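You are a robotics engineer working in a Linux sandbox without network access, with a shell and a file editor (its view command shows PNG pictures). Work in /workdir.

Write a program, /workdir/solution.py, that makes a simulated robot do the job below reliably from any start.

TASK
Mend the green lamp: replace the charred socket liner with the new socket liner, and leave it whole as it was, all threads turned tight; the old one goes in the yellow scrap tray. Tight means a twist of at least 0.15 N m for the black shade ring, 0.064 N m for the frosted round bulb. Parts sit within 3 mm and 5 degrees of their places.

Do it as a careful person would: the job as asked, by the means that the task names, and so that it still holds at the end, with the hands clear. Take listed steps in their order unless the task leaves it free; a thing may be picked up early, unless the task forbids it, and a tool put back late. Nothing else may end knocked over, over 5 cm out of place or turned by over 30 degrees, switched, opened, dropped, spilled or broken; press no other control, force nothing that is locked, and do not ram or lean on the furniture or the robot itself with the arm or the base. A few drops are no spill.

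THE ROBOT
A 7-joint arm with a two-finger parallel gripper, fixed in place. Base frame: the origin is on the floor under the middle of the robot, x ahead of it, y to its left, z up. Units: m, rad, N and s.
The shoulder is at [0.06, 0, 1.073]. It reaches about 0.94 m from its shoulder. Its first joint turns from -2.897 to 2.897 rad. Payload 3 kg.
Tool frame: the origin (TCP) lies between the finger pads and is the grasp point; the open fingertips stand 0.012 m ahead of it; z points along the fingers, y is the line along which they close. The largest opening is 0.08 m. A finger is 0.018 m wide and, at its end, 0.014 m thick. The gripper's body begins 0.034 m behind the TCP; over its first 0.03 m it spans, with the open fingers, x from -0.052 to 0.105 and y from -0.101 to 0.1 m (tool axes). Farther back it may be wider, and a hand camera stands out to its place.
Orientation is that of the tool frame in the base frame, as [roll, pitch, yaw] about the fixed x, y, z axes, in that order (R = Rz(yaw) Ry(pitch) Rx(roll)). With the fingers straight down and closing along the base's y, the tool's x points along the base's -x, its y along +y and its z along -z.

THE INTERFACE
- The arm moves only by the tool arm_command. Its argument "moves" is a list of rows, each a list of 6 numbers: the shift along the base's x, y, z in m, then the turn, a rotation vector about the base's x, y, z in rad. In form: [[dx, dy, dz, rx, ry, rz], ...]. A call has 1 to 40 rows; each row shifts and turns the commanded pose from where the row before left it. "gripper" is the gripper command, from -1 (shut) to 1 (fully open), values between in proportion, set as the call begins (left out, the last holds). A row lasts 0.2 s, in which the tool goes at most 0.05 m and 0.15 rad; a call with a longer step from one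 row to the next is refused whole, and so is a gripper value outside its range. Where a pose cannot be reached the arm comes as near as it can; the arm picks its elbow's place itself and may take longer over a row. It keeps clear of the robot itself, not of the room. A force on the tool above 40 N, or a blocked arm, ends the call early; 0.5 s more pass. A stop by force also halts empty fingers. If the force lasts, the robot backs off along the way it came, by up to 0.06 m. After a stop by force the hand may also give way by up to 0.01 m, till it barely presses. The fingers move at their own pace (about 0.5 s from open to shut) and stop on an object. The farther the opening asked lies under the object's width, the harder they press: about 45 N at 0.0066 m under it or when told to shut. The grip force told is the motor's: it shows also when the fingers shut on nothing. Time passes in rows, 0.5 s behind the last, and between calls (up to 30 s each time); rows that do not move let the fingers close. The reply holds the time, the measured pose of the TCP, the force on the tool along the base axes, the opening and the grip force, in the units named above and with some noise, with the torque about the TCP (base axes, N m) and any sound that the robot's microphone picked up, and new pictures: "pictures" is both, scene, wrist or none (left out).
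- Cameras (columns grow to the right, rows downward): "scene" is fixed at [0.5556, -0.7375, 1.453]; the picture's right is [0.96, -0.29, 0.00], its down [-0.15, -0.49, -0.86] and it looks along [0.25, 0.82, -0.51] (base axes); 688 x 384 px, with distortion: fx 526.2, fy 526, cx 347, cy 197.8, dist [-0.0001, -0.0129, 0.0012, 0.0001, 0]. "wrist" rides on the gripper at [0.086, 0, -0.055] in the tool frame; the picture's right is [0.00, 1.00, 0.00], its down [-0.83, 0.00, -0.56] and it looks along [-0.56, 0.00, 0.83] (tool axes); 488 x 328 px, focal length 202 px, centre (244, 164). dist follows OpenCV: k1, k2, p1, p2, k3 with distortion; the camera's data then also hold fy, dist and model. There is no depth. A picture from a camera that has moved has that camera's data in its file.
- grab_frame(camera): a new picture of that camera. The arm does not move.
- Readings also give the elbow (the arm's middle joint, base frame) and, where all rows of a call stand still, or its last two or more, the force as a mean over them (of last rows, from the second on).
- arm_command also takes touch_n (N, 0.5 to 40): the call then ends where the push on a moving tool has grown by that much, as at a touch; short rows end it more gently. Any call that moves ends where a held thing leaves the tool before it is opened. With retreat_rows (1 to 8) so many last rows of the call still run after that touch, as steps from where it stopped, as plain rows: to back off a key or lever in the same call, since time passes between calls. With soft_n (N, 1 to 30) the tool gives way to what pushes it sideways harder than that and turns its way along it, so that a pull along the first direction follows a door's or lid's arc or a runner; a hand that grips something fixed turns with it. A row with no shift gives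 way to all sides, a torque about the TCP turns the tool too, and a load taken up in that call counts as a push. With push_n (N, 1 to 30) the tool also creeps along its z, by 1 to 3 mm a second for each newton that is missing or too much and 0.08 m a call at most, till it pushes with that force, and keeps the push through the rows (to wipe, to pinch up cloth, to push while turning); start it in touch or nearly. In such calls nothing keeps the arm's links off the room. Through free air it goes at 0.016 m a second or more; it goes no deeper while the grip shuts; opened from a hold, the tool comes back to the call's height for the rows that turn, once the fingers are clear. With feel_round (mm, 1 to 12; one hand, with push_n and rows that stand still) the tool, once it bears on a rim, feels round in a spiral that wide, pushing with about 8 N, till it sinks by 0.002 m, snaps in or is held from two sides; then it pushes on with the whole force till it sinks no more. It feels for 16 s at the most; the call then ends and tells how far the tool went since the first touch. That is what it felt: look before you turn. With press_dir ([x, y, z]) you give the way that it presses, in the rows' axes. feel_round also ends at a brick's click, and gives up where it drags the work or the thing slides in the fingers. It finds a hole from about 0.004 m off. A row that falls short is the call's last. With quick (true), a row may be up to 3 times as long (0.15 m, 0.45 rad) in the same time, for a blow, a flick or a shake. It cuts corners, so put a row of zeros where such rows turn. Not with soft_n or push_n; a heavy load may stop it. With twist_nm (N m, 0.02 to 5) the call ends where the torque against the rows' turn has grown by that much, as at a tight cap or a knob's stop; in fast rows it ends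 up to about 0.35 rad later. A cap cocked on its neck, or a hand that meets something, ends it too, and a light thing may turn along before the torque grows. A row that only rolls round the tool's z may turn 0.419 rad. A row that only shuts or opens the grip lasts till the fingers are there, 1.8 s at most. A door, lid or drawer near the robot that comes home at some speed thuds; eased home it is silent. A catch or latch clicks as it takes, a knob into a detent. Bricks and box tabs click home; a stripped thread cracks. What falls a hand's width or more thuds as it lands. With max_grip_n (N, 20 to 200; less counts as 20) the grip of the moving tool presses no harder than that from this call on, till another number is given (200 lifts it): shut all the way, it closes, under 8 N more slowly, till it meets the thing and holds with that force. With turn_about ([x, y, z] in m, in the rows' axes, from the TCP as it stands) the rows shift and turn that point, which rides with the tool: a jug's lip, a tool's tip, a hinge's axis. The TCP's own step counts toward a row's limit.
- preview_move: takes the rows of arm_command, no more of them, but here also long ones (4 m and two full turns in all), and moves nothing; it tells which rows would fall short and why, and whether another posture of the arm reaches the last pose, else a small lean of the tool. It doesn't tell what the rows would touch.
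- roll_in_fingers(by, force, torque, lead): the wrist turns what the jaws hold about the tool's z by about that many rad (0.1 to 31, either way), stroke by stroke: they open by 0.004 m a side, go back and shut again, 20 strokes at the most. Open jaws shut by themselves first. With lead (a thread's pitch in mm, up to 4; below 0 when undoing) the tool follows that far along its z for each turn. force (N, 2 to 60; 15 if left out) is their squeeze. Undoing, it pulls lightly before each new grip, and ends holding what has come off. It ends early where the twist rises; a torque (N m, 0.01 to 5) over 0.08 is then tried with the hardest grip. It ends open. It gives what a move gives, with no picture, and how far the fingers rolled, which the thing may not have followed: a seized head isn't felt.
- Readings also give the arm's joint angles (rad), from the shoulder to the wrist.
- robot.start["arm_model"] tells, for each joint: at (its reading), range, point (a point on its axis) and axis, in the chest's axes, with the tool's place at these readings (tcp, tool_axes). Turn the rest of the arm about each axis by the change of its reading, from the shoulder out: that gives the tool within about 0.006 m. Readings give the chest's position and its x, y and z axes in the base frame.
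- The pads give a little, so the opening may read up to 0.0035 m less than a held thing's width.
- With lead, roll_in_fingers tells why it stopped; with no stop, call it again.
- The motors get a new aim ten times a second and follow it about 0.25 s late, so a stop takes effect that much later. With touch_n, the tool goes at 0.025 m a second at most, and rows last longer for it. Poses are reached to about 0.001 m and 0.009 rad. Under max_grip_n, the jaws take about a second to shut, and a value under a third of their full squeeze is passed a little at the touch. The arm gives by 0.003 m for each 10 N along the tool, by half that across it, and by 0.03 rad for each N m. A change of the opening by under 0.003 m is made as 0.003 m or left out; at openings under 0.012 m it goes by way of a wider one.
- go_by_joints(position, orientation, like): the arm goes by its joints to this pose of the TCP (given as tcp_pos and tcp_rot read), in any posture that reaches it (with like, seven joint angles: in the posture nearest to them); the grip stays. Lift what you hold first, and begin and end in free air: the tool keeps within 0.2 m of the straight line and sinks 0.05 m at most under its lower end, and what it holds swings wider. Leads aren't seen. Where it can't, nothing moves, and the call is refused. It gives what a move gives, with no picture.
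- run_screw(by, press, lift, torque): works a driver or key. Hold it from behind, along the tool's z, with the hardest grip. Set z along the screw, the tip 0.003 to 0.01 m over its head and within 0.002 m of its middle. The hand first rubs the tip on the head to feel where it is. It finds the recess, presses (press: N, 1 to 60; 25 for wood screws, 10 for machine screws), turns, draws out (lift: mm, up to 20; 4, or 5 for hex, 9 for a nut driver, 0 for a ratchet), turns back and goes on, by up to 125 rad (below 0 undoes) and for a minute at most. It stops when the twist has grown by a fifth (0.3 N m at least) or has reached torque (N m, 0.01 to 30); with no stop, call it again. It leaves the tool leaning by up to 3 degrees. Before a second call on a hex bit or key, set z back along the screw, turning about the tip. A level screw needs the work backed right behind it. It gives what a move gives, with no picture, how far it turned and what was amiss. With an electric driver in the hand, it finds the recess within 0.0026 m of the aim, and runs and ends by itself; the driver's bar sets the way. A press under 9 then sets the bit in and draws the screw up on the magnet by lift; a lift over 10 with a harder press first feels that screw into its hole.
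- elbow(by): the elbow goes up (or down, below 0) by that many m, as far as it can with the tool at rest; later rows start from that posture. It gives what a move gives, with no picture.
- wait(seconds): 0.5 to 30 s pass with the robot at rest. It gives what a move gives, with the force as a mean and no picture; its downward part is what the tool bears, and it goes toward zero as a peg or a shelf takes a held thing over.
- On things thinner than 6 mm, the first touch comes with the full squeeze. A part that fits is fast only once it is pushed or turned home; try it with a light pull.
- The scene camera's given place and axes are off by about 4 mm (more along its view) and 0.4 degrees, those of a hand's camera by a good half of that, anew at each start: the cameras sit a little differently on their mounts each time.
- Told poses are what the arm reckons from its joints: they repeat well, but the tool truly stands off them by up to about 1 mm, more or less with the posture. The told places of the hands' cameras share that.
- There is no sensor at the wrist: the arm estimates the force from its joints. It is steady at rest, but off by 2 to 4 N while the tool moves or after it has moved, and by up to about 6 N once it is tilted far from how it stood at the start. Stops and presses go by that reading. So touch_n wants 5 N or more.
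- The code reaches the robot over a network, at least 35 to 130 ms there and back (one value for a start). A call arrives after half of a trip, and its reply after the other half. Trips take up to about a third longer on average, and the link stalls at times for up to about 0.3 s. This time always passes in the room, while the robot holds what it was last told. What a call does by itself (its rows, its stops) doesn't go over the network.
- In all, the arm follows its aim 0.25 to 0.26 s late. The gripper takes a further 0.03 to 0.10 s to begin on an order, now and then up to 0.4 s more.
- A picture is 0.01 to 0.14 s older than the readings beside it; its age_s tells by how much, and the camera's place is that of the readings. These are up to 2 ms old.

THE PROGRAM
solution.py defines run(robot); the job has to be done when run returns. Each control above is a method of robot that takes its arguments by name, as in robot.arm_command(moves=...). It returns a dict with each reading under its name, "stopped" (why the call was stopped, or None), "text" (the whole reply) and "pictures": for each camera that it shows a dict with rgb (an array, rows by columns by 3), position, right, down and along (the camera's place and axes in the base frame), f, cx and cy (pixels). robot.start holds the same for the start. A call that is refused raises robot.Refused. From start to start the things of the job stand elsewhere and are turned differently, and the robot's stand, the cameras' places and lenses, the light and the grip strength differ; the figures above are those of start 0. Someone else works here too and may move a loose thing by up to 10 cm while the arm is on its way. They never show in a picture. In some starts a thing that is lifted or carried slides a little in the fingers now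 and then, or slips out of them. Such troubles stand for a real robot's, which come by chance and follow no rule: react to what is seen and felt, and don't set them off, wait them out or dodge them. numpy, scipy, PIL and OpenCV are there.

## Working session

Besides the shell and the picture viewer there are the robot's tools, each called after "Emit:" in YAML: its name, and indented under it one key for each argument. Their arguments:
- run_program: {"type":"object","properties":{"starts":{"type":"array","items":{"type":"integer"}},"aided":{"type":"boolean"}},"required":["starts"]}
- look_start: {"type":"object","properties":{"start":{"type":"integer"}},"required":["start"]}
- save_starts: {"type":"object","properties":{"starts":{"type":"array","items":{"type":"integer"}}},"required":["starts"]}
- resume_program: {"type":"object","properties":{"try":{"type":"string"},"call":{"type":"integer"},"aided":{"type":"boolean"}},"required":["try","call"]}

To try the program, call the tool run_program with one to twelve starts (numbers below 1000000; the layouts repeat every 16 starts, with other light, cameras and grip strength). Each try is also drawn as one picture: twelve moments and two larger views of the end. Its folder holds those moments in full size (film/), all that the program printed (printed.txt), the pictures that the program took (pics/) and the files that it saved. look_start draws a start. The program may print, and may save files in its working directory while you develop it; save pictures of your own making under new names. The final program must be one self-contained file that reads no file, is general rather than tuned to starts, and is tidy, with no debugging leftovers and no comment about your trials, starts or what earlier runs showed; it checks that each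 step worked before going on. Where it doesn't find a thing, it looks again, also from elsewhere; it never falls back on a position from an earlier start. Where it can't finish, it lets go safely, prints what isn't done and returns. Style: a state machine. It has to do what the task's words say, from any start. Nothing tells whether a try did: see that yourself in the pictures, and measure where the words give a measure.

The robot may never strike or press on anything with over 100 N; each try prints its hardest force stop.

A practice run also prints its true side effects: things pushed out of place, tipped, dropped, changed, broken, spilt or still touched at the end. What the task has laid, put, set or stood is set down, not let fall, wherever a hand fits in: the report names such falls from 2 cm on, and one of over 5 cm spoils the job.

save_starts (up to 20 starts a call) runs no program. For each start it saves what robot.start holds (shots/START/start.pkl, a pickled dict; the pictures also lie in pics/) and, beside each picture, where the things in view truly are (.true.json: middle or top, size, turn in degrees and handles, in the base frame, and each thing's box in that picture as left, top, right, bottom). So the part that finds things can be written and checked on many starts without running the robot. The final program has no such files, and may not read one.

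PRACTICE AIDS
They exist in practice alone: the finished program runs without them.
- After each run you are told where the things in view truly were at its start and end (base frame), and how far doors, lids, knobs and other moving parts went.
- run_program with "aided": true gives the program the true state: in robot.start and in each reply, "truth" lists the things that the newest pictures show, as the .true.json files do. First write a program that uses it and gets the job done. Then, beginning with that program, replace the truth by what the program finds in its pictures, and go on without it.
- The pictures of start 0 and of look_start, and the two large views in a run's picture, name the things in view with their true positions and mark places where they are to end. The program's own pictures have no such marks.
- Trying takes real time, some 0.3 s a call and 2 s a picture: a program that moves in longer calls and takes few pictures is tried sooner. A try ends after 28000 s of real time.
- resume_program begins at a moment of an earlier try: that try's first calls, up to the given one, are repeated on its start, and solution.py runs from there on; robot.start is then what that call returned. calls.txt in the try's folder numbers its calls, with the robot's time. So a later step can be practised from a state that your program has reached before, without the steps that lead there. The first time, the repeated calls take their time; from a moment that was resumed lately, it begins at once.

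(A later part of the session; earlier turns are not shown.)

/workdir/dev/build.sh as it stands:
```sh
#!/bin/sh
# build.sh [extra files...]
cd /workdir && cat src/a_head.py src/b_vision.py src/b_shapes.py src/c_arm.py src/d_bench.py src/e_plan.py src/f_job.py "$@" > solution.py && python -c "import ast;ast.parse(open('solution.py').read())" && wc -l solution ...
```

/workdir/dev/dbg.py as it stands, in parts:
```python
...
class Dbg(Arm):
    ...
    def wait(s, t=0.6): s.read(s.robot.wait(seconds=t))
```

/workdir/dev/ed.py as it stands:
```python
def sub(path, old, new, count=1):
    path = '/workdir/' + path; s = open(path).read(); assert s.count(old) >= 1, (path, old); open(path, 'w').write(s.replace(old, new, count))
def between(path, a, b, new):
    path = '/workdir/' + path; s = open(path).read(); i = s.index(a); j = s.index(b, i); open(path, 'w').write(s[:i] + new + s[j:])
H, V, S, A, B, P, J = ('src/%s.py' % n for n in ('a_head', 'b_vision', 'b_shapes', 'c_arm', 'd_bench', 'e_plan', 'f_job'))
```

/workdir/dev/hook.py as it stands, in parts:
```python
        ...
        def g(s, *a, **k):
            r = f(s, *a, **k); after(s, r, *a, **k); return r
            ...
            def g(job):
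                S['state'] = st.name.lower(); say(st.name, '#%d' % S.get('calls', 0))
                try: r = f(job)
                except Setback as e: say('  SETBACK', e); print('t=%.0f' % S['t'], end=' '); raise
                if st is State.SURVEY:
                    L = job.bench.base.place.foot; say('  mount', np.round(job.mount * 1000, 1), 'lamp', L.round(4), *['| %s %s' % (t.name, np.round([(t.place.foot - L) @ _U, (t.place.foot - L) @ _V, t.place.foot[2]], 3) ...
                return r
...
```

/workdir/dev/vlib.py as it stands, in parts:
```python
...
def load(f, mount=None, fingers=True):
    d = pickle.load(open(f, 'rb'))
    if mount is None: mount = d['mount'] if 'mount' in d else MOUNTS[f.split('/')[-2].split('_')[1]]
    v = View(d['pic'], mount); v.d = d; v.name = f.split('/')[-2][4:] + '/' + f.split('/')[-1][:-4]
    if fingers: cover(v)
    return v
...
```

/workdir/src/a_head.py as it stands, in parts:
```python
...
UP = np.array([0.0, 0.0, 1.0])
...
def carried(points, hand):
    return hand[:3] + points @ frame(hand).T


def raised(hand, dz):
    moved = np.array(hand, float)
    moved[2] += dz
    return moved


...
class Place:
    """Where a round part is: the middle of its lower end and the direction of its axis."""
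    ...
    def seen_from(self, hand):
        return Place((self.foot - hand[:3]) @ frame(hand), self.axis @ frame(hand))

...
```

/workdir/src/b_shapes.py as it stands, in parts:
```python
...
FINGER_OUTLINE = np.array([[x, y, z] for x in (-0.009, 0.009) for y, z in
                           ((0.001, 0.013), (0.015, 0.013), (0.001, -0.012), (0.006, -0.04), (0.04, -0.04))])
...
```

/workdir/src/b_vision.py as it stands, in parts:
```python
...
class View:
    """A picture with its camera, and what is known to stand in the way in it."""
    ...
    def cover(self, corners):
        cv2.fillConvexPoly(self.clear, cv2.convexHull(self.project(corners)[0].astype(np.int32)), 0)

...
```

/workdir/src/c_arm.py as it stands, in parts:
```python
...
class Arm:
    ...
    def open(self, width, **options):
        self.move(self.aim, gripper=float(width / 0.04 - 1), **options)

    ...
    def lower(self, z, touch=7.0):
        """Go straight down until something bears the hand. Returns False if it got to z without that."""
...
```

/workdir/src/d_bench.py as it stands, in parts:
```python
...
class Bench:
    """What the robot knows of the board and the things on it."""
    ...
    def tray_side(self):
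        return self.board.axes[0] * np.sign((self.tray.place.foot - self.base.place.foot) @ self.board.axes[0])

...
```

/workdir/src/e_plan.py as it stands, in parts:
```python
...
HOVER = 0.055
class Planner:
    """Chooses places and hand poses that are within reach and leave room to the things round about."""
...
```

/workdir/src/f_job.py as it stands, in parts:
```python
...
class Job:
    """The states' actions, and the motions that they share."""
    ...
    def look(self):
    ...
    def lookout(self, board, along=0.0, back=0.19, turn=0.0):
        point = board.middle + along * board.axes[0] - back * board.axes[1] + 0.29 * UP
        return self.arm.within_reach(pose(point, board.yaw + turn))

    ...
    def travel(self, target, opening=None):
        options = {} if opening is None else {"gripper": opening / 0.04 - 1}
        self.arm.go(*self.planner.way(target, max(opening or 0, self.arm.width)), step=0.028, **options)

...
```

View /workdir/dev/v.png

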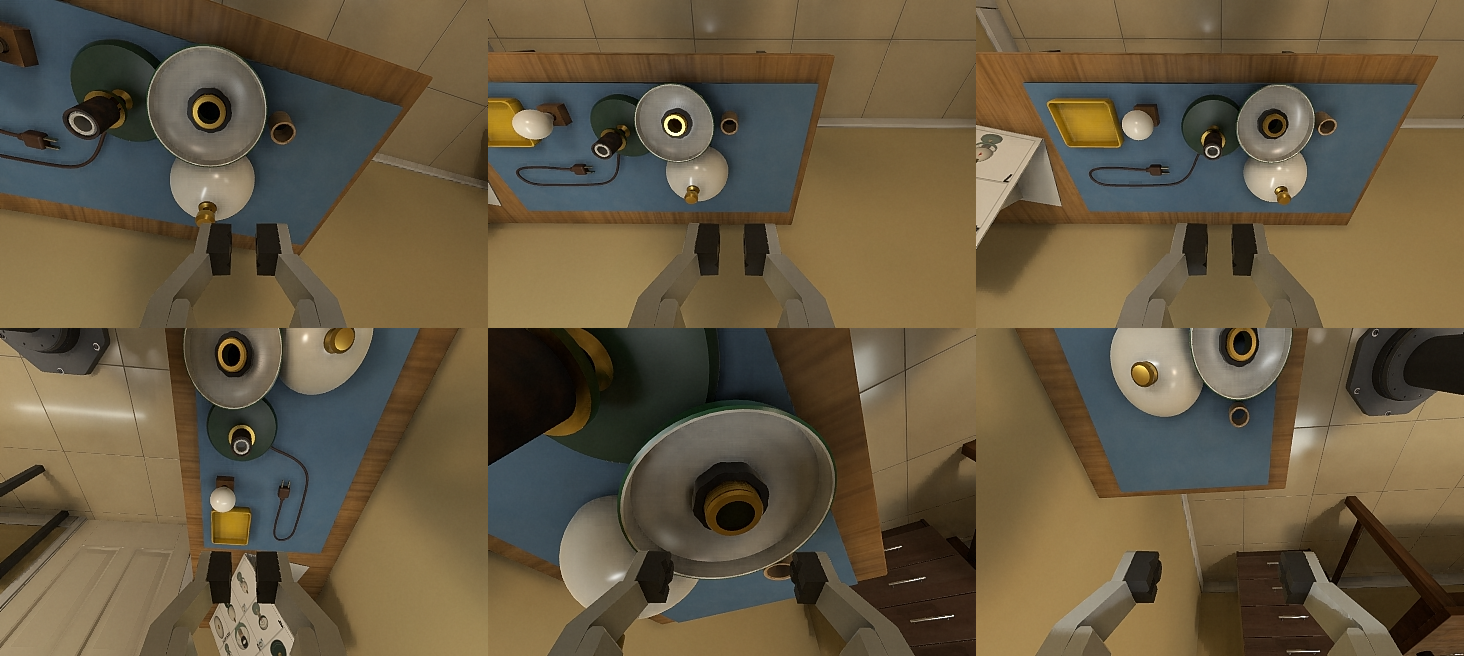

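```bash
cd /workdir && cat > dev/resume.py <<'E'

# ---- dev harness: restore the job from a look of an earlier run, slip at a distance, run some states
import json, glob, os
_q = json.load(open('/workdir/dev/queue.json')); _Q = _q.pop(0); json.dump(_q, open('/workdir/dev/queue.json', 'w'))
print('CASE', _Q)
def _load(f):
    d = pickle.load(open(f, 'rb')); v = View(d['pic'], _D['mount'])
    for side in (1, -1): v.cover(carried((FINGER_OUTLINE + [0, d['w'] / 2, 0]) * [1, side, 1], d['at']))
    return v
_f = glob.glob('/workdir/runs/%s/%02d_*.pkl' % (_Q['run'], _Q['look']))[0]; _D = pickle.load(open(_f, 'rb'))
_init = Job.__init__
class _Stop(BaseException): pass
def _restore(job, robot):
    if 'arm_model' not in robot.start: robot.start['arm_model'] = pickle.load(open('/workdir/shots/0/start.pkl', 'rb'))['arm_model']
    _init(job, robot); job.start[2] = 1.07; job.mount = _D['mount']; _S['job'] = job
    views = [_load(f) for f in sorted(glob.glob('/workdir/runs/%s/*_survey.pkl' % _Q['run']))]
    b = job.bench = Bench(Place(_D['beliefs']['lamp'][0] + 0.087 * UP), views); job.planner = Planner(job.arm, b)
    for t in b.things:
        foot, axis, t.seated, t.lost = _D['beliefs'][t.name]; t.place = Place(foot, axis)
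        if t.name == _D['held']: b.held, b.grip = t, t.place.seen_from(_D['at']); t.spin -= _D['at'][3]; job.taken_from = raised(_D['at'], -HOVER)
    slips = list(_Q.get('slips', [])); travelled = [0.0]; real = job.arm.robot
    class Slippy:
        def __getattr__(s, name): return getattr(real, name)
        def arm_command(s, moves, **k):
            if b.held and slips and 'touch_n' not in k:
                m = np.array(moves); d = np.linalg.norm(m[:, :3], axis=1); c = travelled[0] + np.cumsum(d); travelled[0] = c[-1]
                if c[-1] > slips[0]:
                    i = int(np.argmax(c > slips[0])); part = m[i] * (1 - (c[i] - slips[0]) / d[i]); slips.pop(0); travelled[0] = 0
                    real.arm_command(moves=m[:i].tolist() + [part.tolist()], **k); w = job.arm.width
                    r = real.arm_command(moves=[(m[i] * 0.7).tolist()] + [[0.0] * 6] * 4, gripper=(w + 0.006) / 0.04 - 1)
                    r = dict(real.arm_command(moves=[[0.0] * 6], gripper=-1.0)); r['stopped'] = 'the held thing left the tool (emulated)'
                    real.wait(seconds=2); g = real.grab_frame(camera='scene'); key = dict(shade='shell', dome='dome', bulb='bulb').get(b.held.name, b.held.name.split()[0])
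                    L = b.base.place.foot; T = {t['name']: t for t in (g.get('truth') or []) + (real.grab_frame(camera='wrist').get('truth') or []) if 'size' in t and 'centre' in t}
                    for n, t in T.items():
                        if key in n or t['tilt']: print('LANDED', n, np.round([(t['centre'] - L) @ _U, (t['centre'] - L) @ _V, t['centre'][2] - 0.751], 3), 'tilt', t['tilt'], 'hand', np.round([(r['tcp_pos'] - L) @ _U, (r['tcp_pos'] - L) @ _V], 3))
                    return r
            return real.arm_command(moves=moves, **k)
    job.arm.robot = Slippy()
Job.__init__ = _restore
_names = [s.name.lower() for s in State]; _first = _names.index(_Q.get('state', _D['tag'])); _last = _names.index(_Q.get('until', _names[_first]))
for _n in _names[:_first] + _names[_last + 1:]: setattr(Job, _n, lambda job: None)
if _Q.get('pictures'):
    def _pics(job, thing, view):
        L = job.bench.base.place.foot; u = (L - job.bench.board.middle) @ job.bench.board.axes[0]; side = job.bench.tray_side() @ job.bench.board.axes[0]
        for along, back, turn in ((0.0, 0.14, 0.0), (0.18 * side * (1 if thing is job.bench.old else -1), 0.14, 0.0)):
            job.travel(job.lookout(job.bench.board, along, back, turn)); job.look()
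        raise Exception('pictures done')
    Job.search = _pics
E
grep -E "look|^ *[0-9]+ [A-Z_]+ #" runs/048_start57/log.txt | cut -c1-150; grep -E "look 17" runs/048_start*/log.txt | cut -c1-130
```

```text
    0 SURVEY #0
    4   look 01 #4 [0.541, 0.32, 1.063, 0.788, -0.0, -0.002] w 0.0801
    6   look 02 #6 [0.537, 0.343, 1.063, 0.786, 0.002, -0.002] w 0.0801
   11   look 03 #9 [0.634, 0.432, 0.98, -0.855, -0.002, 0.002] w 0.0801
   15   look 04 #11 [0.634, 0.432, 0.98, 3.646, -0.003, 0.002] w 0.0801
   16   look 05 #13 [0.634, 0.432, 0.98, 2.146, 0.001, -0.002] w 0.0801
   18   look 06 #15 [0.634, 0.431, 0.981, 0.646, 0.002, 0.004] w 0.0801
   20   look 07 #17 [0.634, 0.432, 0.98, 0.646, 0.499, 0.002] w 0.0801
   20 DOME_OFF #17
   35   look 08 #19 [0.636, 0.439, 0.98, 0.653, 0.001, 0.001] w 0.05
   42   look 09 #24 [0.637, 0.438, 0.979, 0.655, 0.002, -0.001] w 0.0224 grip [ 0.7  0.2 87.1] [-0.003 -0.001 -1.   ]
   47   look 10 #26 [0.599, 0.583, 0.892, 0.655, 0.002, -0.001] w 0.0224 grip [ 0.2  0.2 86.7] [-0.003 -0.002 -1.   ]
   57   look 11 #32 [0.599, 0.582, 0.892, 0.655, 0.002, 0.0] w 0.0493
   57 BULB_OUT #32
   61   look 12 #34 [0.637, 0.438, 0.93, 2.095, 0.002, -0.002] w 0.0616
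  153   look 13 #40 [0.636, 0.439, 0.944, 4.372, -0.007, 0.002] w 0.0423 grip [-1.   0.7 53.6] [ 0.003 -0.009 -1.   ]
  159   look 14 #42 [0.701, 0.34, 0.859, 2.1, -0.002, -0.002] w 0.0423 grip [-1.5  0.3 54.1] [ 0.013 -0.008 -1.   ]
  168   look 15 #48 [0.701, 0.339, 0.858, 2.1, -0.0, -0.002] w 0.0616
  168 SHADE_OFF #48
  172   look 16 #50 [0.636, 0.438, 0.889, 1.046, 0.099, -0.002] w 0.0616
  184   look 17 #59 [0.636, 0.438, 0.894, 1.046, 0.099, -0.004] w 0.0476 grip [ 2.7 -0.3 30.2] [-0.098 -0.002 -0.995]
  190   look 18 #61 [0.471, 0.696, 0.835, 1.049, 0.103, 0.001] w 0.0476 grip [ 2.7 -0.2 30.3] [-0.098 -0.002 -0.995]
  201   look 19 #67 [0.472, 0.696, 0.835, 1.049, 0.101, 0.0] w 0.0598
  201 OLD_LINER_OUT #67
  206   look 20 #69 [0.637, 0.438, 0.881, 0.133, 0.002, 0.002] w 0.0357
  215   look 21 #74 [0.636, 0.439, 0.881, 0.134, 0.002, 0.001] w 0.0283 grip [-0.3  0.1 21.3] [-0.002 -0.002 -1.   ]
  219   look 22 #76 [0.783, 0.275, 0.83, 0.134, 0.002, 0.001] w 0.0283 grip [-0.4 -0.  21.4] [-0.002 -0.004 -1.   ]
  228   look 23 #82 [0.782, 0.277, 0.83, 0.133, 0.002, 0.001] w 0.036
  228 NEW_LINER_IN #82
  234   look 24 #84 [0.461, 0.573, 0.826, 0.657, 0.002, -0.004] w 0.0403
  242   look 25 #89 [0.46, 0.571, 0.827, 0.657, 0.003, -0.002] w 0.0273 grip [-2.6 -0.2 22. ] [-0.003  0.005 -1.   ]
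  247   look 26 #91 [0.634, 0.437, 0.881, 0.657, 0.003, -0.002] w 0.0273 grip [-2.5 -0.5 22.1] [-0.003  0.006 -1.   ]
  257   look 27 #98 [0.635, 0.437, 0.88, 0.65, -0.003, 0.004] w 0.0395
  257 SHADE_ON #98
  262   look 28 #101 [0.471, 0.695, 0.835, 0.66, 0.103, -0.004] w 0.0598
  272   look 29 #108 [0.47, 0.695, 0.835, 0.66, 0.101, -0.006] w 0.0486 grip [ 2.6  0.3 30.3] [-0.099 -0.005 -0.995]
  278   look 30 #110 [0.636, 0.437, 0.889, 0.655, 0.101, 0.002] w 0.0486 grip [ 2.5  0.7 30.3] [-0.099 -0.003 -0.995]
  288   look 31 #116 [0.636, 0.437, 0.89, 0.655, 0.101, 0.0] w 0.0595
  288 RING_TIGHT #116
  290   look 32 #118 [0.636, 0.438, 0.889, 0.655, 0.002, -0.0] w 0.0595
  339   look 33 #138 [0.635, 0.438, 0.897, 0.363, 0.011, 0.001] w 0.0598
  339 BULB_IN #138
  343   look 34 #140 [0.7, 0.339, 0.858, 2.098, -0.002, 0.002] w 0.063
  351   look 35 #145 [0.699, 0.339, 0.858, 2.098, -0.002, 0.002] w 0.0427 grip [-1.3  0.4 53.6] [ 0.011 -0.006 -1.   ]
  356   look 36 #147 [0.638, 0.439, 0.938, 3.798, -0.002, 0.002] w 0.0427 grip [-1.3  0.5 53.6] [ 0.005 -0.008 -1.   ]
  441   look 37 #166 [0.637, 0.438, 0.932, 1.287, -0.002, 0.0] w 0.0626
  441 DOME_ON #166
  444   look 38 #168 [0.599, 0.583, 0.892, 1.311, -0.002, 0.004] w 0.0504
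  451   look 39 #173 [0.599, 0.583, 0.892, 1.311, -0.001, 0.002] w 0.0227 grip [ 0.4  0.  86. ] [ 0.001 -0.004 -1.   ]
  456   look 40 #175 [0.637, 0.44, 0.978, 1.311, -0.001, 0.002] w 0.0227 grip [ 0.8  0.2 86.2] [-0.001 -0.004 -1.   ]
  465   look 41 #181 [0.637, 0.44, 0.978, 1.311, -0.0, -0.004] w 0.0497
  465 CHECK #181
  468   look 42 #183 [0.654, 0.329, 1.039, 0.787, 0.003, -0.002] w 0.0497
runs/048_start52/log.txt:  188   look 17 #59 [0.637, 0.509, 0.894, 1.178, -0.002, -0.003] w 0.0486 grip [-0.   0.6 30.9] [-0.004  
runs/048_start53/log.txt:  183   look 17 #60 [0.671, 0.473, 0.893, 1.051, 0.101, 0.001] w 0.0477 grip [ 2.6  0.3 29.7] [-0.099  0.
runs/048_start57/log.txt:  184   look 17 #59 [0.636, 0.438, 0.894, 1.046, 0.099, -0.004] w 0.0476 grip [ 2.7 -0.3 30.2] [-0.098 -0
runs/048_start58/log.txt:  184   look 17 #61 [0.601, 0.403, 0.892, 1.182, -0.002, -0.002] w 0.0488 grip [ 0.5 -0.4 29.1] [ 0.003  
runs/048_start59/log.txt:  187   look 17 #59 [0.706, 0.439, 0.891, 1.053, -0.0, 0.004] w 0.0476 grip [-0.4 -0.1 29. ] [ 0.    -0.0
runs/048_start61/log.txt:  178   look 17 #59 [0.601, 0.403, 0.892, 1.049, 0.0, -0.004] w 0.0479 grip [ 0.2 -0.2 28.4] [-0.    -0.0
runs/048_start62/log.txt:  182   look 17 #60 [0.672, 0.474, 0.892, 1.051, -0.002, 0.002] w 0.0479 grip [ 0.2  0.2 27.9] [-0.003 -0
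runs/048_start63/log.txt:  177   look 17 #59 [0.635, 0.509, 0.893, 1.182, -0.004, -0.004] w 0.049 grip [-0.2  0.3 29.2] [ 0.002  0
```

```bash
cd /workdir && sh dev/build.sh dev/hook.py dev/resume.py && python - <<'E'
import json
json.dump([dict(run='048_start57', look=17, slips=[d], pictures=True) for d in (0.004,0.012,0.022,0.035,0.05,0.065,0.08,0.095,0.115,0.15)], open('/workdir/dev/queue.json','w'))
E
```

```text
1377 solution.py
```

Emit:
resume_program:
  try: "048_start57"
  call: 59
  aided: true

```text
start 57: the program ran to its end; ended at 200 s after 14 calls; force stops 0; side effects: none; picture: runs/049_start57/film.png
truly, at the start (base frame, m): new socket liner middle [0.462, 0.572, 0.768], turned 55.0 degrees; green enamel shade middle [0.636, 0.438, 0.831], turned -45.0 degrees; opal lamp dome middle [0.636, 0.438, 0.886], turned -45.0 degrees; yellow scrap tray top [0.783, 0.277, 0.755], turned 45.0 degrees
truly, at the end (base frame, m): new socket liner middle [0.462, 0.572, 0.768], turned 55.0 degrees; green enamel shade middle [0.674, 0.581, 0.797], turned 53.0 degrees; opal lamp dome middle [0.598, 0.583, 0.798], turned -44.0 degrees; brass socket shell middle [0.677, 0.58, 0.802], turned 53.0 degrees; frosted round bulb middle [0.699, 0.339, 0.789], turned 135.0 degrees; charred socket liner middle [0.636, 0.438, 0.822], turned -54.0 degrees; yellow scrap tray top [0.783, 0.277, 0.755], turned 45.0 degrees; green lamp base middle [0.636, 0.438, 0.795], turned -45.0 degrees; lamp repair board middle [0.682, 0.499, 0.754], turned -45.0 degrees; brown lamp plug middle [0.781, 0.424, 0.758], turned 45.0 degrees
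CASE {'run': '048_start57', 'look': 17, 'slips': [0.004], 'pictures': True}
LANDED green enamel shade [-0.019  0.021  0.099] tilt 51 hand [-0.023  0.005]
LANDED brass socket shell [-0.016  0.016  0.095] tilt 51 hand [-0.023  0.005]
LANDED black shade ring [-0.017  0.017  0.096] tilt 51 hand [-0.023  0.005]
LANDED brown lamp plug [0.112 0.092 0.007] tilt 90 hand [-0.023  0.005]
t=191 Trying to pull the shell off, with shade and ring: a move was stopped: the held thing left the tool (emulated)
Traceback (most recent call last):
  File "solution.py", line 1327, in run
    try: _run(Proxy())
         ~~~~^^^^^^^^^
  File "solution.py", line 1245, in run
    job.find_lost()
    ~~~~~~~~~~~~~^^
  File "solution.py", line 963, in find_lost
    self.search(thing, self.look())
    ~~~~~~~~~~~^^^^^^^^^^^^^^^^^^^^
  File "solution.py", line 1313, in search
    old = thing.place and thing.place.foot.round(3); say('  SEARCH', thing.name, old); _search(s, thing, view)
                                                                                       ~~~~~~~^^^^^^^^^^^^^^^^
  File "solution.py", line 1376, in _pics
    raise Exception('pictures done')
Exception: pictures done

t=200 calls 14 pics 3
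```

View /workdir/runs/049_start57/film.png

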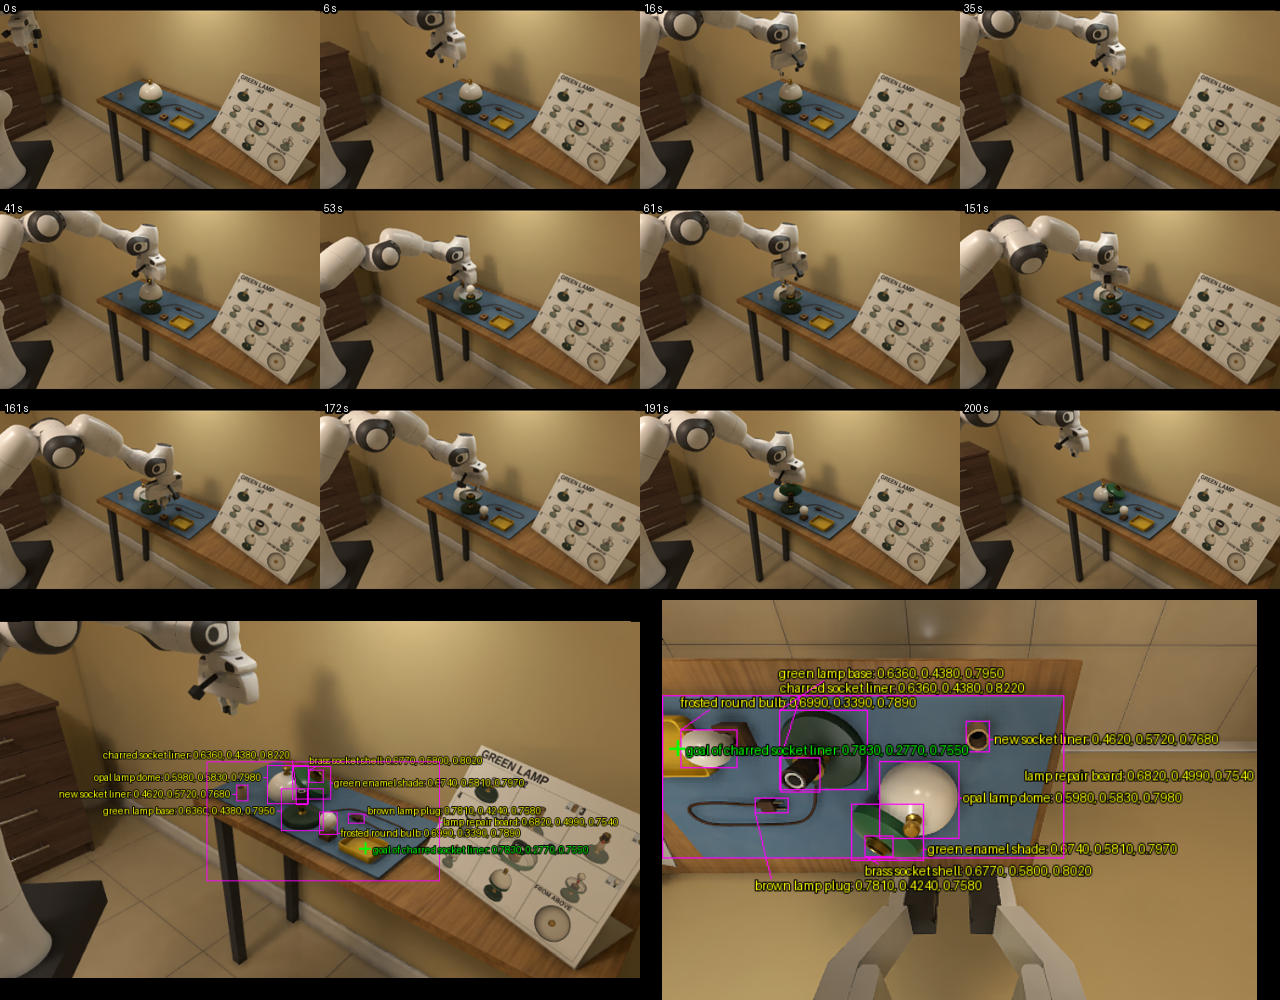

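```bash
cd /workdir && python - <<'E'
import sys; sys.path.insert(0,'dev')
from ed import *
sub('dev/resume.py', "raise Exception('pictures done')", "raise _Stop()")
sub('dev/resume.py', "if key in n or t['tilt']:", "if key in n or t['tilt'] and not any(x in n for x in ('plug', 'shade')):")
sub('dev/resume.py', "(m[i] * 0.7)", "(m[i] * 0.2)")
open('dev/resume.py','a').write('''_run2 = run
def run(robot):
    with suppress(_Stop): _run2(robot)
''')
import json
json.dump([dict(run='048_start57', look=17, slips=[d], pictures=True) for d in (0.003,0.03,0.045,0.06,0.075,0.09,0.11,0.15)], open('/workdir/dev/queue.json','w'))
E
sh dev/build.sh dev/hook.py dev/resume.py
```

```text
1380 solution.py
```

Emit:
resume_program:
  try: "048_start57"
  call: 59
  aided: true

```text
start 57: the program ran to its end; ended at 199 s after 14 calls; force stops 0; side effects: none; picture: runs/050_start57/film.png
truly, at the start (base frame, m): new socket liner middle [0.462, 0.572, 0.768], turned 55.0 degrees; green enamel shade middle [0.636, 0.438, 0.831], turned -45.0 degrees; opal lamp dome middle [0.636, 0.438, 0.886], turned -45.0 degrees; yellow scrap tray top [0.783, 0.277, 0.755], turned 45.0 degrees
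truly, at the end (base frame, m): new socket liner middle [0.462, 0.572, 0.768], turned 55.0 degrees; green enamel shade middle [0.636, 0.454, 0.856], turned -57.0 degrees; opal lamp dome middle [0.598, 0.582, 0.798], turned -45.0 degrees; brass socket shell middle [0.636, 0.451, 0.851], turned -57.0 degrees; black shade ring middle [0.636, 0.452, 0.852], turned -57.0 degrees; frosted round bulb middle [0.699, 0.339, 0.789], turned 135.0 degrees; charred socket liner middle [0.636, 0.439, 0.822], turned -57.0 degrees; yellow scrap tray top [0.783, 0.277, 0.755], turned 45.0 degrees; green lamp base middle [0.636, 0.438, 0.795], turned -45.0 degrees; lamp repair board middle [0.682, 0.499, 0.754], turned -45.0 degrees; brown lamp plug middle [0.781, 0.424, 0.758], turned 45.0 degrees
CASE {'run': '048_start57', 'look': 17, 'slips': [0.003], 'pictures': True}
LANDED brass socket shell [-0.01   0.009  0.1  ] tilt 33 hand [-0.008  0.002]
t=190 Trying to pull the shell off, with shade and ring: a move was stopped: the held thing left the tool (emulated)
```

Emit:
resume_program:
  try: "048_start57"
  call: 59
  aided: true

```text
start 57: the program ran to its end; ended at 200 s after 14 calls; force stops 0; side effects: none; picture: runs/051_start57/film.png
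truly, at the start (base frame, m): new socket liner middle [0.462, 0.572, 0.768], turned 55.0 degrees; green enamel shade middle [0.636, 0.438, 0.831], turned -45.0 degrees; opal lamp dome middle [0.636, 0.438, 0.886], turned -45.0 degrees; yellow scrap tray top [0.783, 0.277, 0.755], turned 45.0 degrees
truly, at the end (base frame, m): new socket liner middle [0.462, 0.572, 0.768], turned 55.0 degrees; green enamel shade middle [0.675, 0.477, 0.799], turned -95.0 degrees; opal lamp dome middle [0.598, 0.582, 0.798], turned -45.0 degrees; brass socket shell middle [0.671, 0.474, 0.795], turned -95.0 degrees; frosted round bulb middle [0.699, 0.339, 0.789], turned 135.0 degrees; charred socket liner middle [0.636, 0.438, 0.822], turned -68.0 degrees; yellow scrap tray top [0.783, 0.277, 0.755], turned 45.0 degrees; green lamp base middle [0.636, 0.438, 0.795], turned -45.0 degrees; lamp repair board middle [0.682, 0.499, 0.754], turned -45.0 degrees; brown lamp plug middle [0.781, 0.424, 0.758], turned 45.0 degrees
CASE {'run': '048_start57', 'look': 17, 'slips': [0.03], 'pictures': True}
LANDED brass socket shell [-0.001  0.05   0.044] tilt 50 hand [-0.035  0.007]
t=191 Trying to pull the shell off, with shade and ring: a move was stopped: the held thing left the tool (emulated)
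```

Emit:
resume_program:
  try: "048_start57"
  call: 59
  aided: true

```text
start 57: the program ran to its end; ended at 200 s after 14 calls; force stops 0; side effects: none; picture: runs/052_start57/film.png
truly, at the start (base frame, m): new socket liner middle [0.462, 0.572, 0.768], turned 55.0 degrees; green enamel shade middle [0.636, 0.438, 0.831], turned -45.0 degrees; opal lamp dome middle [0.636, 0.438, 0.886], turned -45.0 degrees; yellow scrap tray top [0.783, 0.277, 0.755], turned 45.0 degrees
truly, at the end (base frame, m): new socket liner middle [0.462, 0.572, 0.768], turned 55.0 degrees; green enamel shade middle [0.581, 0.457, 0.799], turned -56.0 degrees; opal lamp dome middle [0.598, 0.582, 0.798], turned -45.0 degrees; brass socket shell middle [0.585, 0.457, 0.794], turned -56.0 degrees; black shade ring middle [0.584, 0.457, 0.796], turned -56.0 degrees; frosted round bulb middle [0.699, 0.339, 0.789], turned 135.0 degrees; charred socket liner middle [0.637, 0.438, 0.822], turned -19.0 degrees; yellow scrap tray top [0.783, 0.277, 0.755], turned 45.0 degrees; green lamp base middle [0.636, 0.438, 0.795], turned -45.0 degrees; lamp repair board middle [0.682, 0.499, 0.754], turned -45.0 degrees; brown lamp plug middle [0.781, 0.424, 0.758], turned 45.0 degrees
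CASE {'run': '048_start57', 'look': 17, 'slips': [0.045], 'pictures': True}
LANDED brass socket shell [-0.05  -0.023  0.043] tilt 50 hand [-0.049  0.011]
t=191 Trying to pull the shell off, with shade and ring: a move was stopped: the held thing left the tool (emulated)
```

Emit:
resume_program:
  try: "048_start57"
  call: 59
  aided: true

```text
start 57: the program ran to its end; ended at 200 s after 14 calls; force stops 0; side effects: none; picture: runs/053_start57/film.png
truly, at the start (base frame, m): new socket liner middle [0.462, 0.572, 0.768], turned 55.0 degrees; green enamel shade middle [0.636, 0.438, 0.831], turned -45.0 degrees; opal lamp dome middle [0.636, 0.438, 0.886], turned -45.0 degrees; yellow scrap tray top [0.783, 0.277, 0.755], turned 45.0 degrees
truly, at the end (base frame, m): new socket liner middle [0.462, 0.572, 0.768], turned 55.0 degrees; green enamel shade middle [0.548, 0.489, 0.781], turned -7.0 degrees; opal lamp dome middle [0.599, 0.582, 0.798], turned -45.0 degrees; brass socket shell middle [0.549, 0.491, 0.775], turned -7.0 degrees; black shade ring middle [0.548, 0.491, 0.777], turned -6.0 degrees; frosted round bulb middle [0.699, 0.339, 0.789], turned 135.0 degrees; charred socket liner middle [0.637, 0.438, 0.822], turned -44.0 degrees; yellow scrap tray top [0.783, 0.277, 0.755], turned 45.0 degrees; green lamp base middle [0.636, 0.438, 0.795], turned -45.0 degrees; lamp repair board middle [0.682, 0.499, 0.754], turned -45.0 degrees; brown lamp plug middle [0.781, 0.424, 0.758], turned 45.0 degrees
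CASE {'run': '048_start57', 'look': 17, 'slips': [0.06], 'pictures': True}
LANDED brass socket shell [-0.099 -0.025  0.024] tilt 18 hand [-0.064  0.014]
t=191 Trying to pull the shell off, with shade and ring: a move was stopped: the held thing left the tool (emulated)
```

Emit:
resume_program:
  try: "048_start57"
  call: 59
  aided: true

```text
start 57: the program ran to its end; ended at 200 s after 14 calls; force stops 0; side effects: none; picture: runs/054_start57/film.png
truly, at the start (base frame, m): new socket liner middle [0.462, 0.572, 0.768], turned 55.0 degrees; green enamel shade middle [0.636, 0.438, 0.831], turned -45.0 degrees; opal lamp dome middle [0.636, 0.438, 0.886], turned -45.0 degrees; yellow scrap tray top [0.783, 0.277, 0.755], turned 45.0 degrees
truly, at the end (base frame, m): new socket liner middle [0.462, 0.572, 0.768], turned 55.0 degrees; green enamel shade middle [0.542, 0.495, 0.782], turned -11.0 degrees; opal lamp dome middle [0.599, 0.582, 0.798], turned -45.0 degrees; brass socket shell middle [0.543, 0.497, 0.776], turned -11.0 degrees; black shade ring middle [0.543, 0.496, 0.777], turned -11.0 degrees; frosted round bulb middle [0.699, 0.339, 0.789], turned 135.0 degrees; charred socket liner middle [0.637, 0.438, 0.822], turned -42.0 degrees; yellow scrap tray top [0.783, 0.277, 0.755], turned 45.0 degrees; green lamp base middle [0.636, 0.438, 0.795], turned -45.0 degrees; lamp repair board middle [0.682, 0.499, 0.754], turned -45.0 degrees; brown lamp plug middle [0.781, 0.424, 0.758], turned 45.0 degrees
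CASE {'run': '048_start57', 'look': 17, 'slips': [0.075], 'pictures': True}
LANDED brass socket shell [-0.108 -0.025  0.025] tilt 21 hand [-0.079  0.017]
t=191 Trying to pull the shell off, with shade and ring: a move was stopped: the held thing left the tool (emulated)
```

Emit:
resume_program:
  try: "048_start57"
  call: 59
  aided: true

```text
start 57: the program ran to its end; ended at 200 s after 14 calls; force stops 0; side effects: none; picture: runs/055_start57/film.png
truly, at the start (base frame, m): new socket liner middle [0.462, 0.572, 0.768], turned 55.0 degrees; green enamel shade middle [0.636, 0.438, 0.831], turned -45.0 degrees; opal lamp dome middle [0.636, 0.438, 0.886], turned -45.0 degrees; yellow scrap tray top [0.783, 0.277, 0.755], turned 45.0 degrees
truly, at the end (base frame, m): new socket liner middle [0.462, 0.572, 0.768], turned 55.0 degrees; green enamel shade middle [0.56, 0.499, 0.788], turned -32.0 degrees; opal lamp dome middle [0.599, 0.582, 0.798], turned -45.0 degrees; brass socket shell middle [0.563, 0.502, 0.783], turned -32.0 degrees; black shade ring middle [0.562, 0.501, 0.784], turned -32.0 degrees; frosted round bulb middle [0.699, 0.339, 0.789], turned 135.0 degrees; charred socket liner middle [0.636, 0.438, 0.822], turned -45.0 degrees; yellow scrap tray top [0.783, 0.277, 0.755], turned 45.0 degrees; green lamp base middle [0.636, 0.438, 0.795], turned -45.0 degrees; lamp repair board middle [0.682, 0.499, 0.754], turned -45.0 degrees; brown lamp plug middle [0.781, 0.424, 0.758], turned 45.0 degrees
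CASE {'run': '048_start57', 'look': 17, 'slips': [0.09], 'pictures': True}
LANDED brass socket shell [-0.097 -0.007  0.032] tilt 33 hand [-0.093  0.02 ]
t=191 Trying to pull the shell off, with shade and ring: a move was stopped: the held thing left the tool (emulated)
```

Emit:
resume_program:
  try: "048_start57"
  call: 59
  aided: true

```text
start 57: the program ran to its end; ended at 201 s after 14 calls; force stops 0; side effects: none; picture: runs/056_start57/film.png
truly, at the start (base frame, m): new socket liner middle [0.462, 0.572, 0.768], turned 55.0 degrees; green enamel shade middle [0.636, 0.438, 0.831], turned -45.0 degrees; opal lamp dome middle [0.636, 0.438, 0.886], turned -45.0 degrees; yellow scrap tray top [0.783, 0.277, 0.755], turned 45.0 degrees
truly, at the end (base frame, m): new socket liner middle [0.42, 0.577, 0.768], turned 40.0 degrees; green enamel shade middle [0.496, 0.562, 0.781], turned -1.0 degrees; opal lamp dome middle [0.599, 0.582, 0.798], turned -45.0 degrees; brass socket shell middle [0.498, 0.562, 0.775], turned -1.0 degrees; black shade ring middle [0.497, 0.562, 0.777], turned -1.0 degrees; frosted round bulb middle [0.699, 0.339, 0.789], turned 135.0 degrees; charred socket liner middle [0.636, 0.438, 0.822], turned -45.0 degrees; yellow scrap tray top [0.783, 0.277, 0.755], turned 45.0 degrees; green lamp base middle [0.636, 0.438, 0.795], turned -45.0 degrees; lamp repair board middle [0.682, 0.499, 0.754], turned -45.0 degrees; brown lamp plug middle [0.781, 0.424, 0.758], turned 45.0 degrees
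CASE {'run': '048_start57', 'look': 17, 'slips': [0.11], 'pictures': True}
LANDED brass socket shell [-0.186 -0.011  0.024] tilt 20 hand [-0.113  0.024]
t=191 Trying to pull the shell off, with shade and ring: a move was stopped: the held thing left the tool (emulated)
```

Emit:
resume_program:
  try: "048_start57"
  call: 59
  aided: true

```text
start 57: the program ran to its end; ended at 202 s after 14 calls; force stops 0; side effects: none; picture: runs/057_start57/film.png
truly, at the start (base frame, m): new socket liner middle [0.462, 0.572, 0.768], turned 55.0 degrees; green enamel shade middle [0.636, 0.438, 0.831], turned -45.0 degrees; opal lamp dome middle [0.636, 0.438, 0.886], turned -45.0 degrees; yellow scrap tray top [0.783, 0.277, 0.755], turned 45.0 degrees
truly, at the end (base frame, m): new socket liner middle [0.431, 0.575, 0.768], turned 41.0 degrees; green enamel shade middle [0.505, 0.567, 0.787], turned -46.0 degrees; opal lamp dome middle [0.599, 0.582, 0.798], turned -45.0 degrees; brass socket shell middle [0.509, 0.567, 0.781], turned -46.0 degrees; black shade ring middle [0.508, 0.567, 0.783], turned -46.0 degrees; frosted round bulb middle [0.699, 0.339, 0.789], turned 135.0 degrees; charred socket liner middle [0.636, 0.438, 0.822], turned -45.0 degrees; yellow scrap tray top [0.783, 0.277, 0.755], turned 45.0 degrees; green lamp base middle [0.636, 0.438, 0.795], turned -45.0 degrees; lamp repair board middle [0.682, 0.499, 0.754], turned -45.0 degrees; brown lamp plug middle [0.781, 0.424, 0.758], turned 45.0 degrees
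CASE {'run': '048_start57', 'look': 17, 'slips': [0.15], 'pictures': True}
LANDED brass socket shell [-0.181  0.001  0.03 ] tilt 30 hand [-0.152  0.033]
t=192 Trying to pull the shell off, with shade and ring: a move was stopped: the held thing left the tool (emulated)
```

```bash
cd /workdir && python - <<'E'
import pickle, numpy as np, cv2, glob
rows=[]
for r in range(50,58):
    fs=sorted(glob.glob('runs/0%d_start57/*.pkl'%r))
    rows.append([cv2.putText(pickle.load(open(f,'rb'))['pic']['rgb'][20:250].copy(),str(r),(5,20),0,.6,(255,255,0),2) for f in (fs[0],fs[-1])])
cv2.imwrite('dev/v.png', np.vstack([np.hstack(rows[i]+rows[i+1]) for i in range(0,8,2)])[...,::-1])
E
```

```text
(no output)
```

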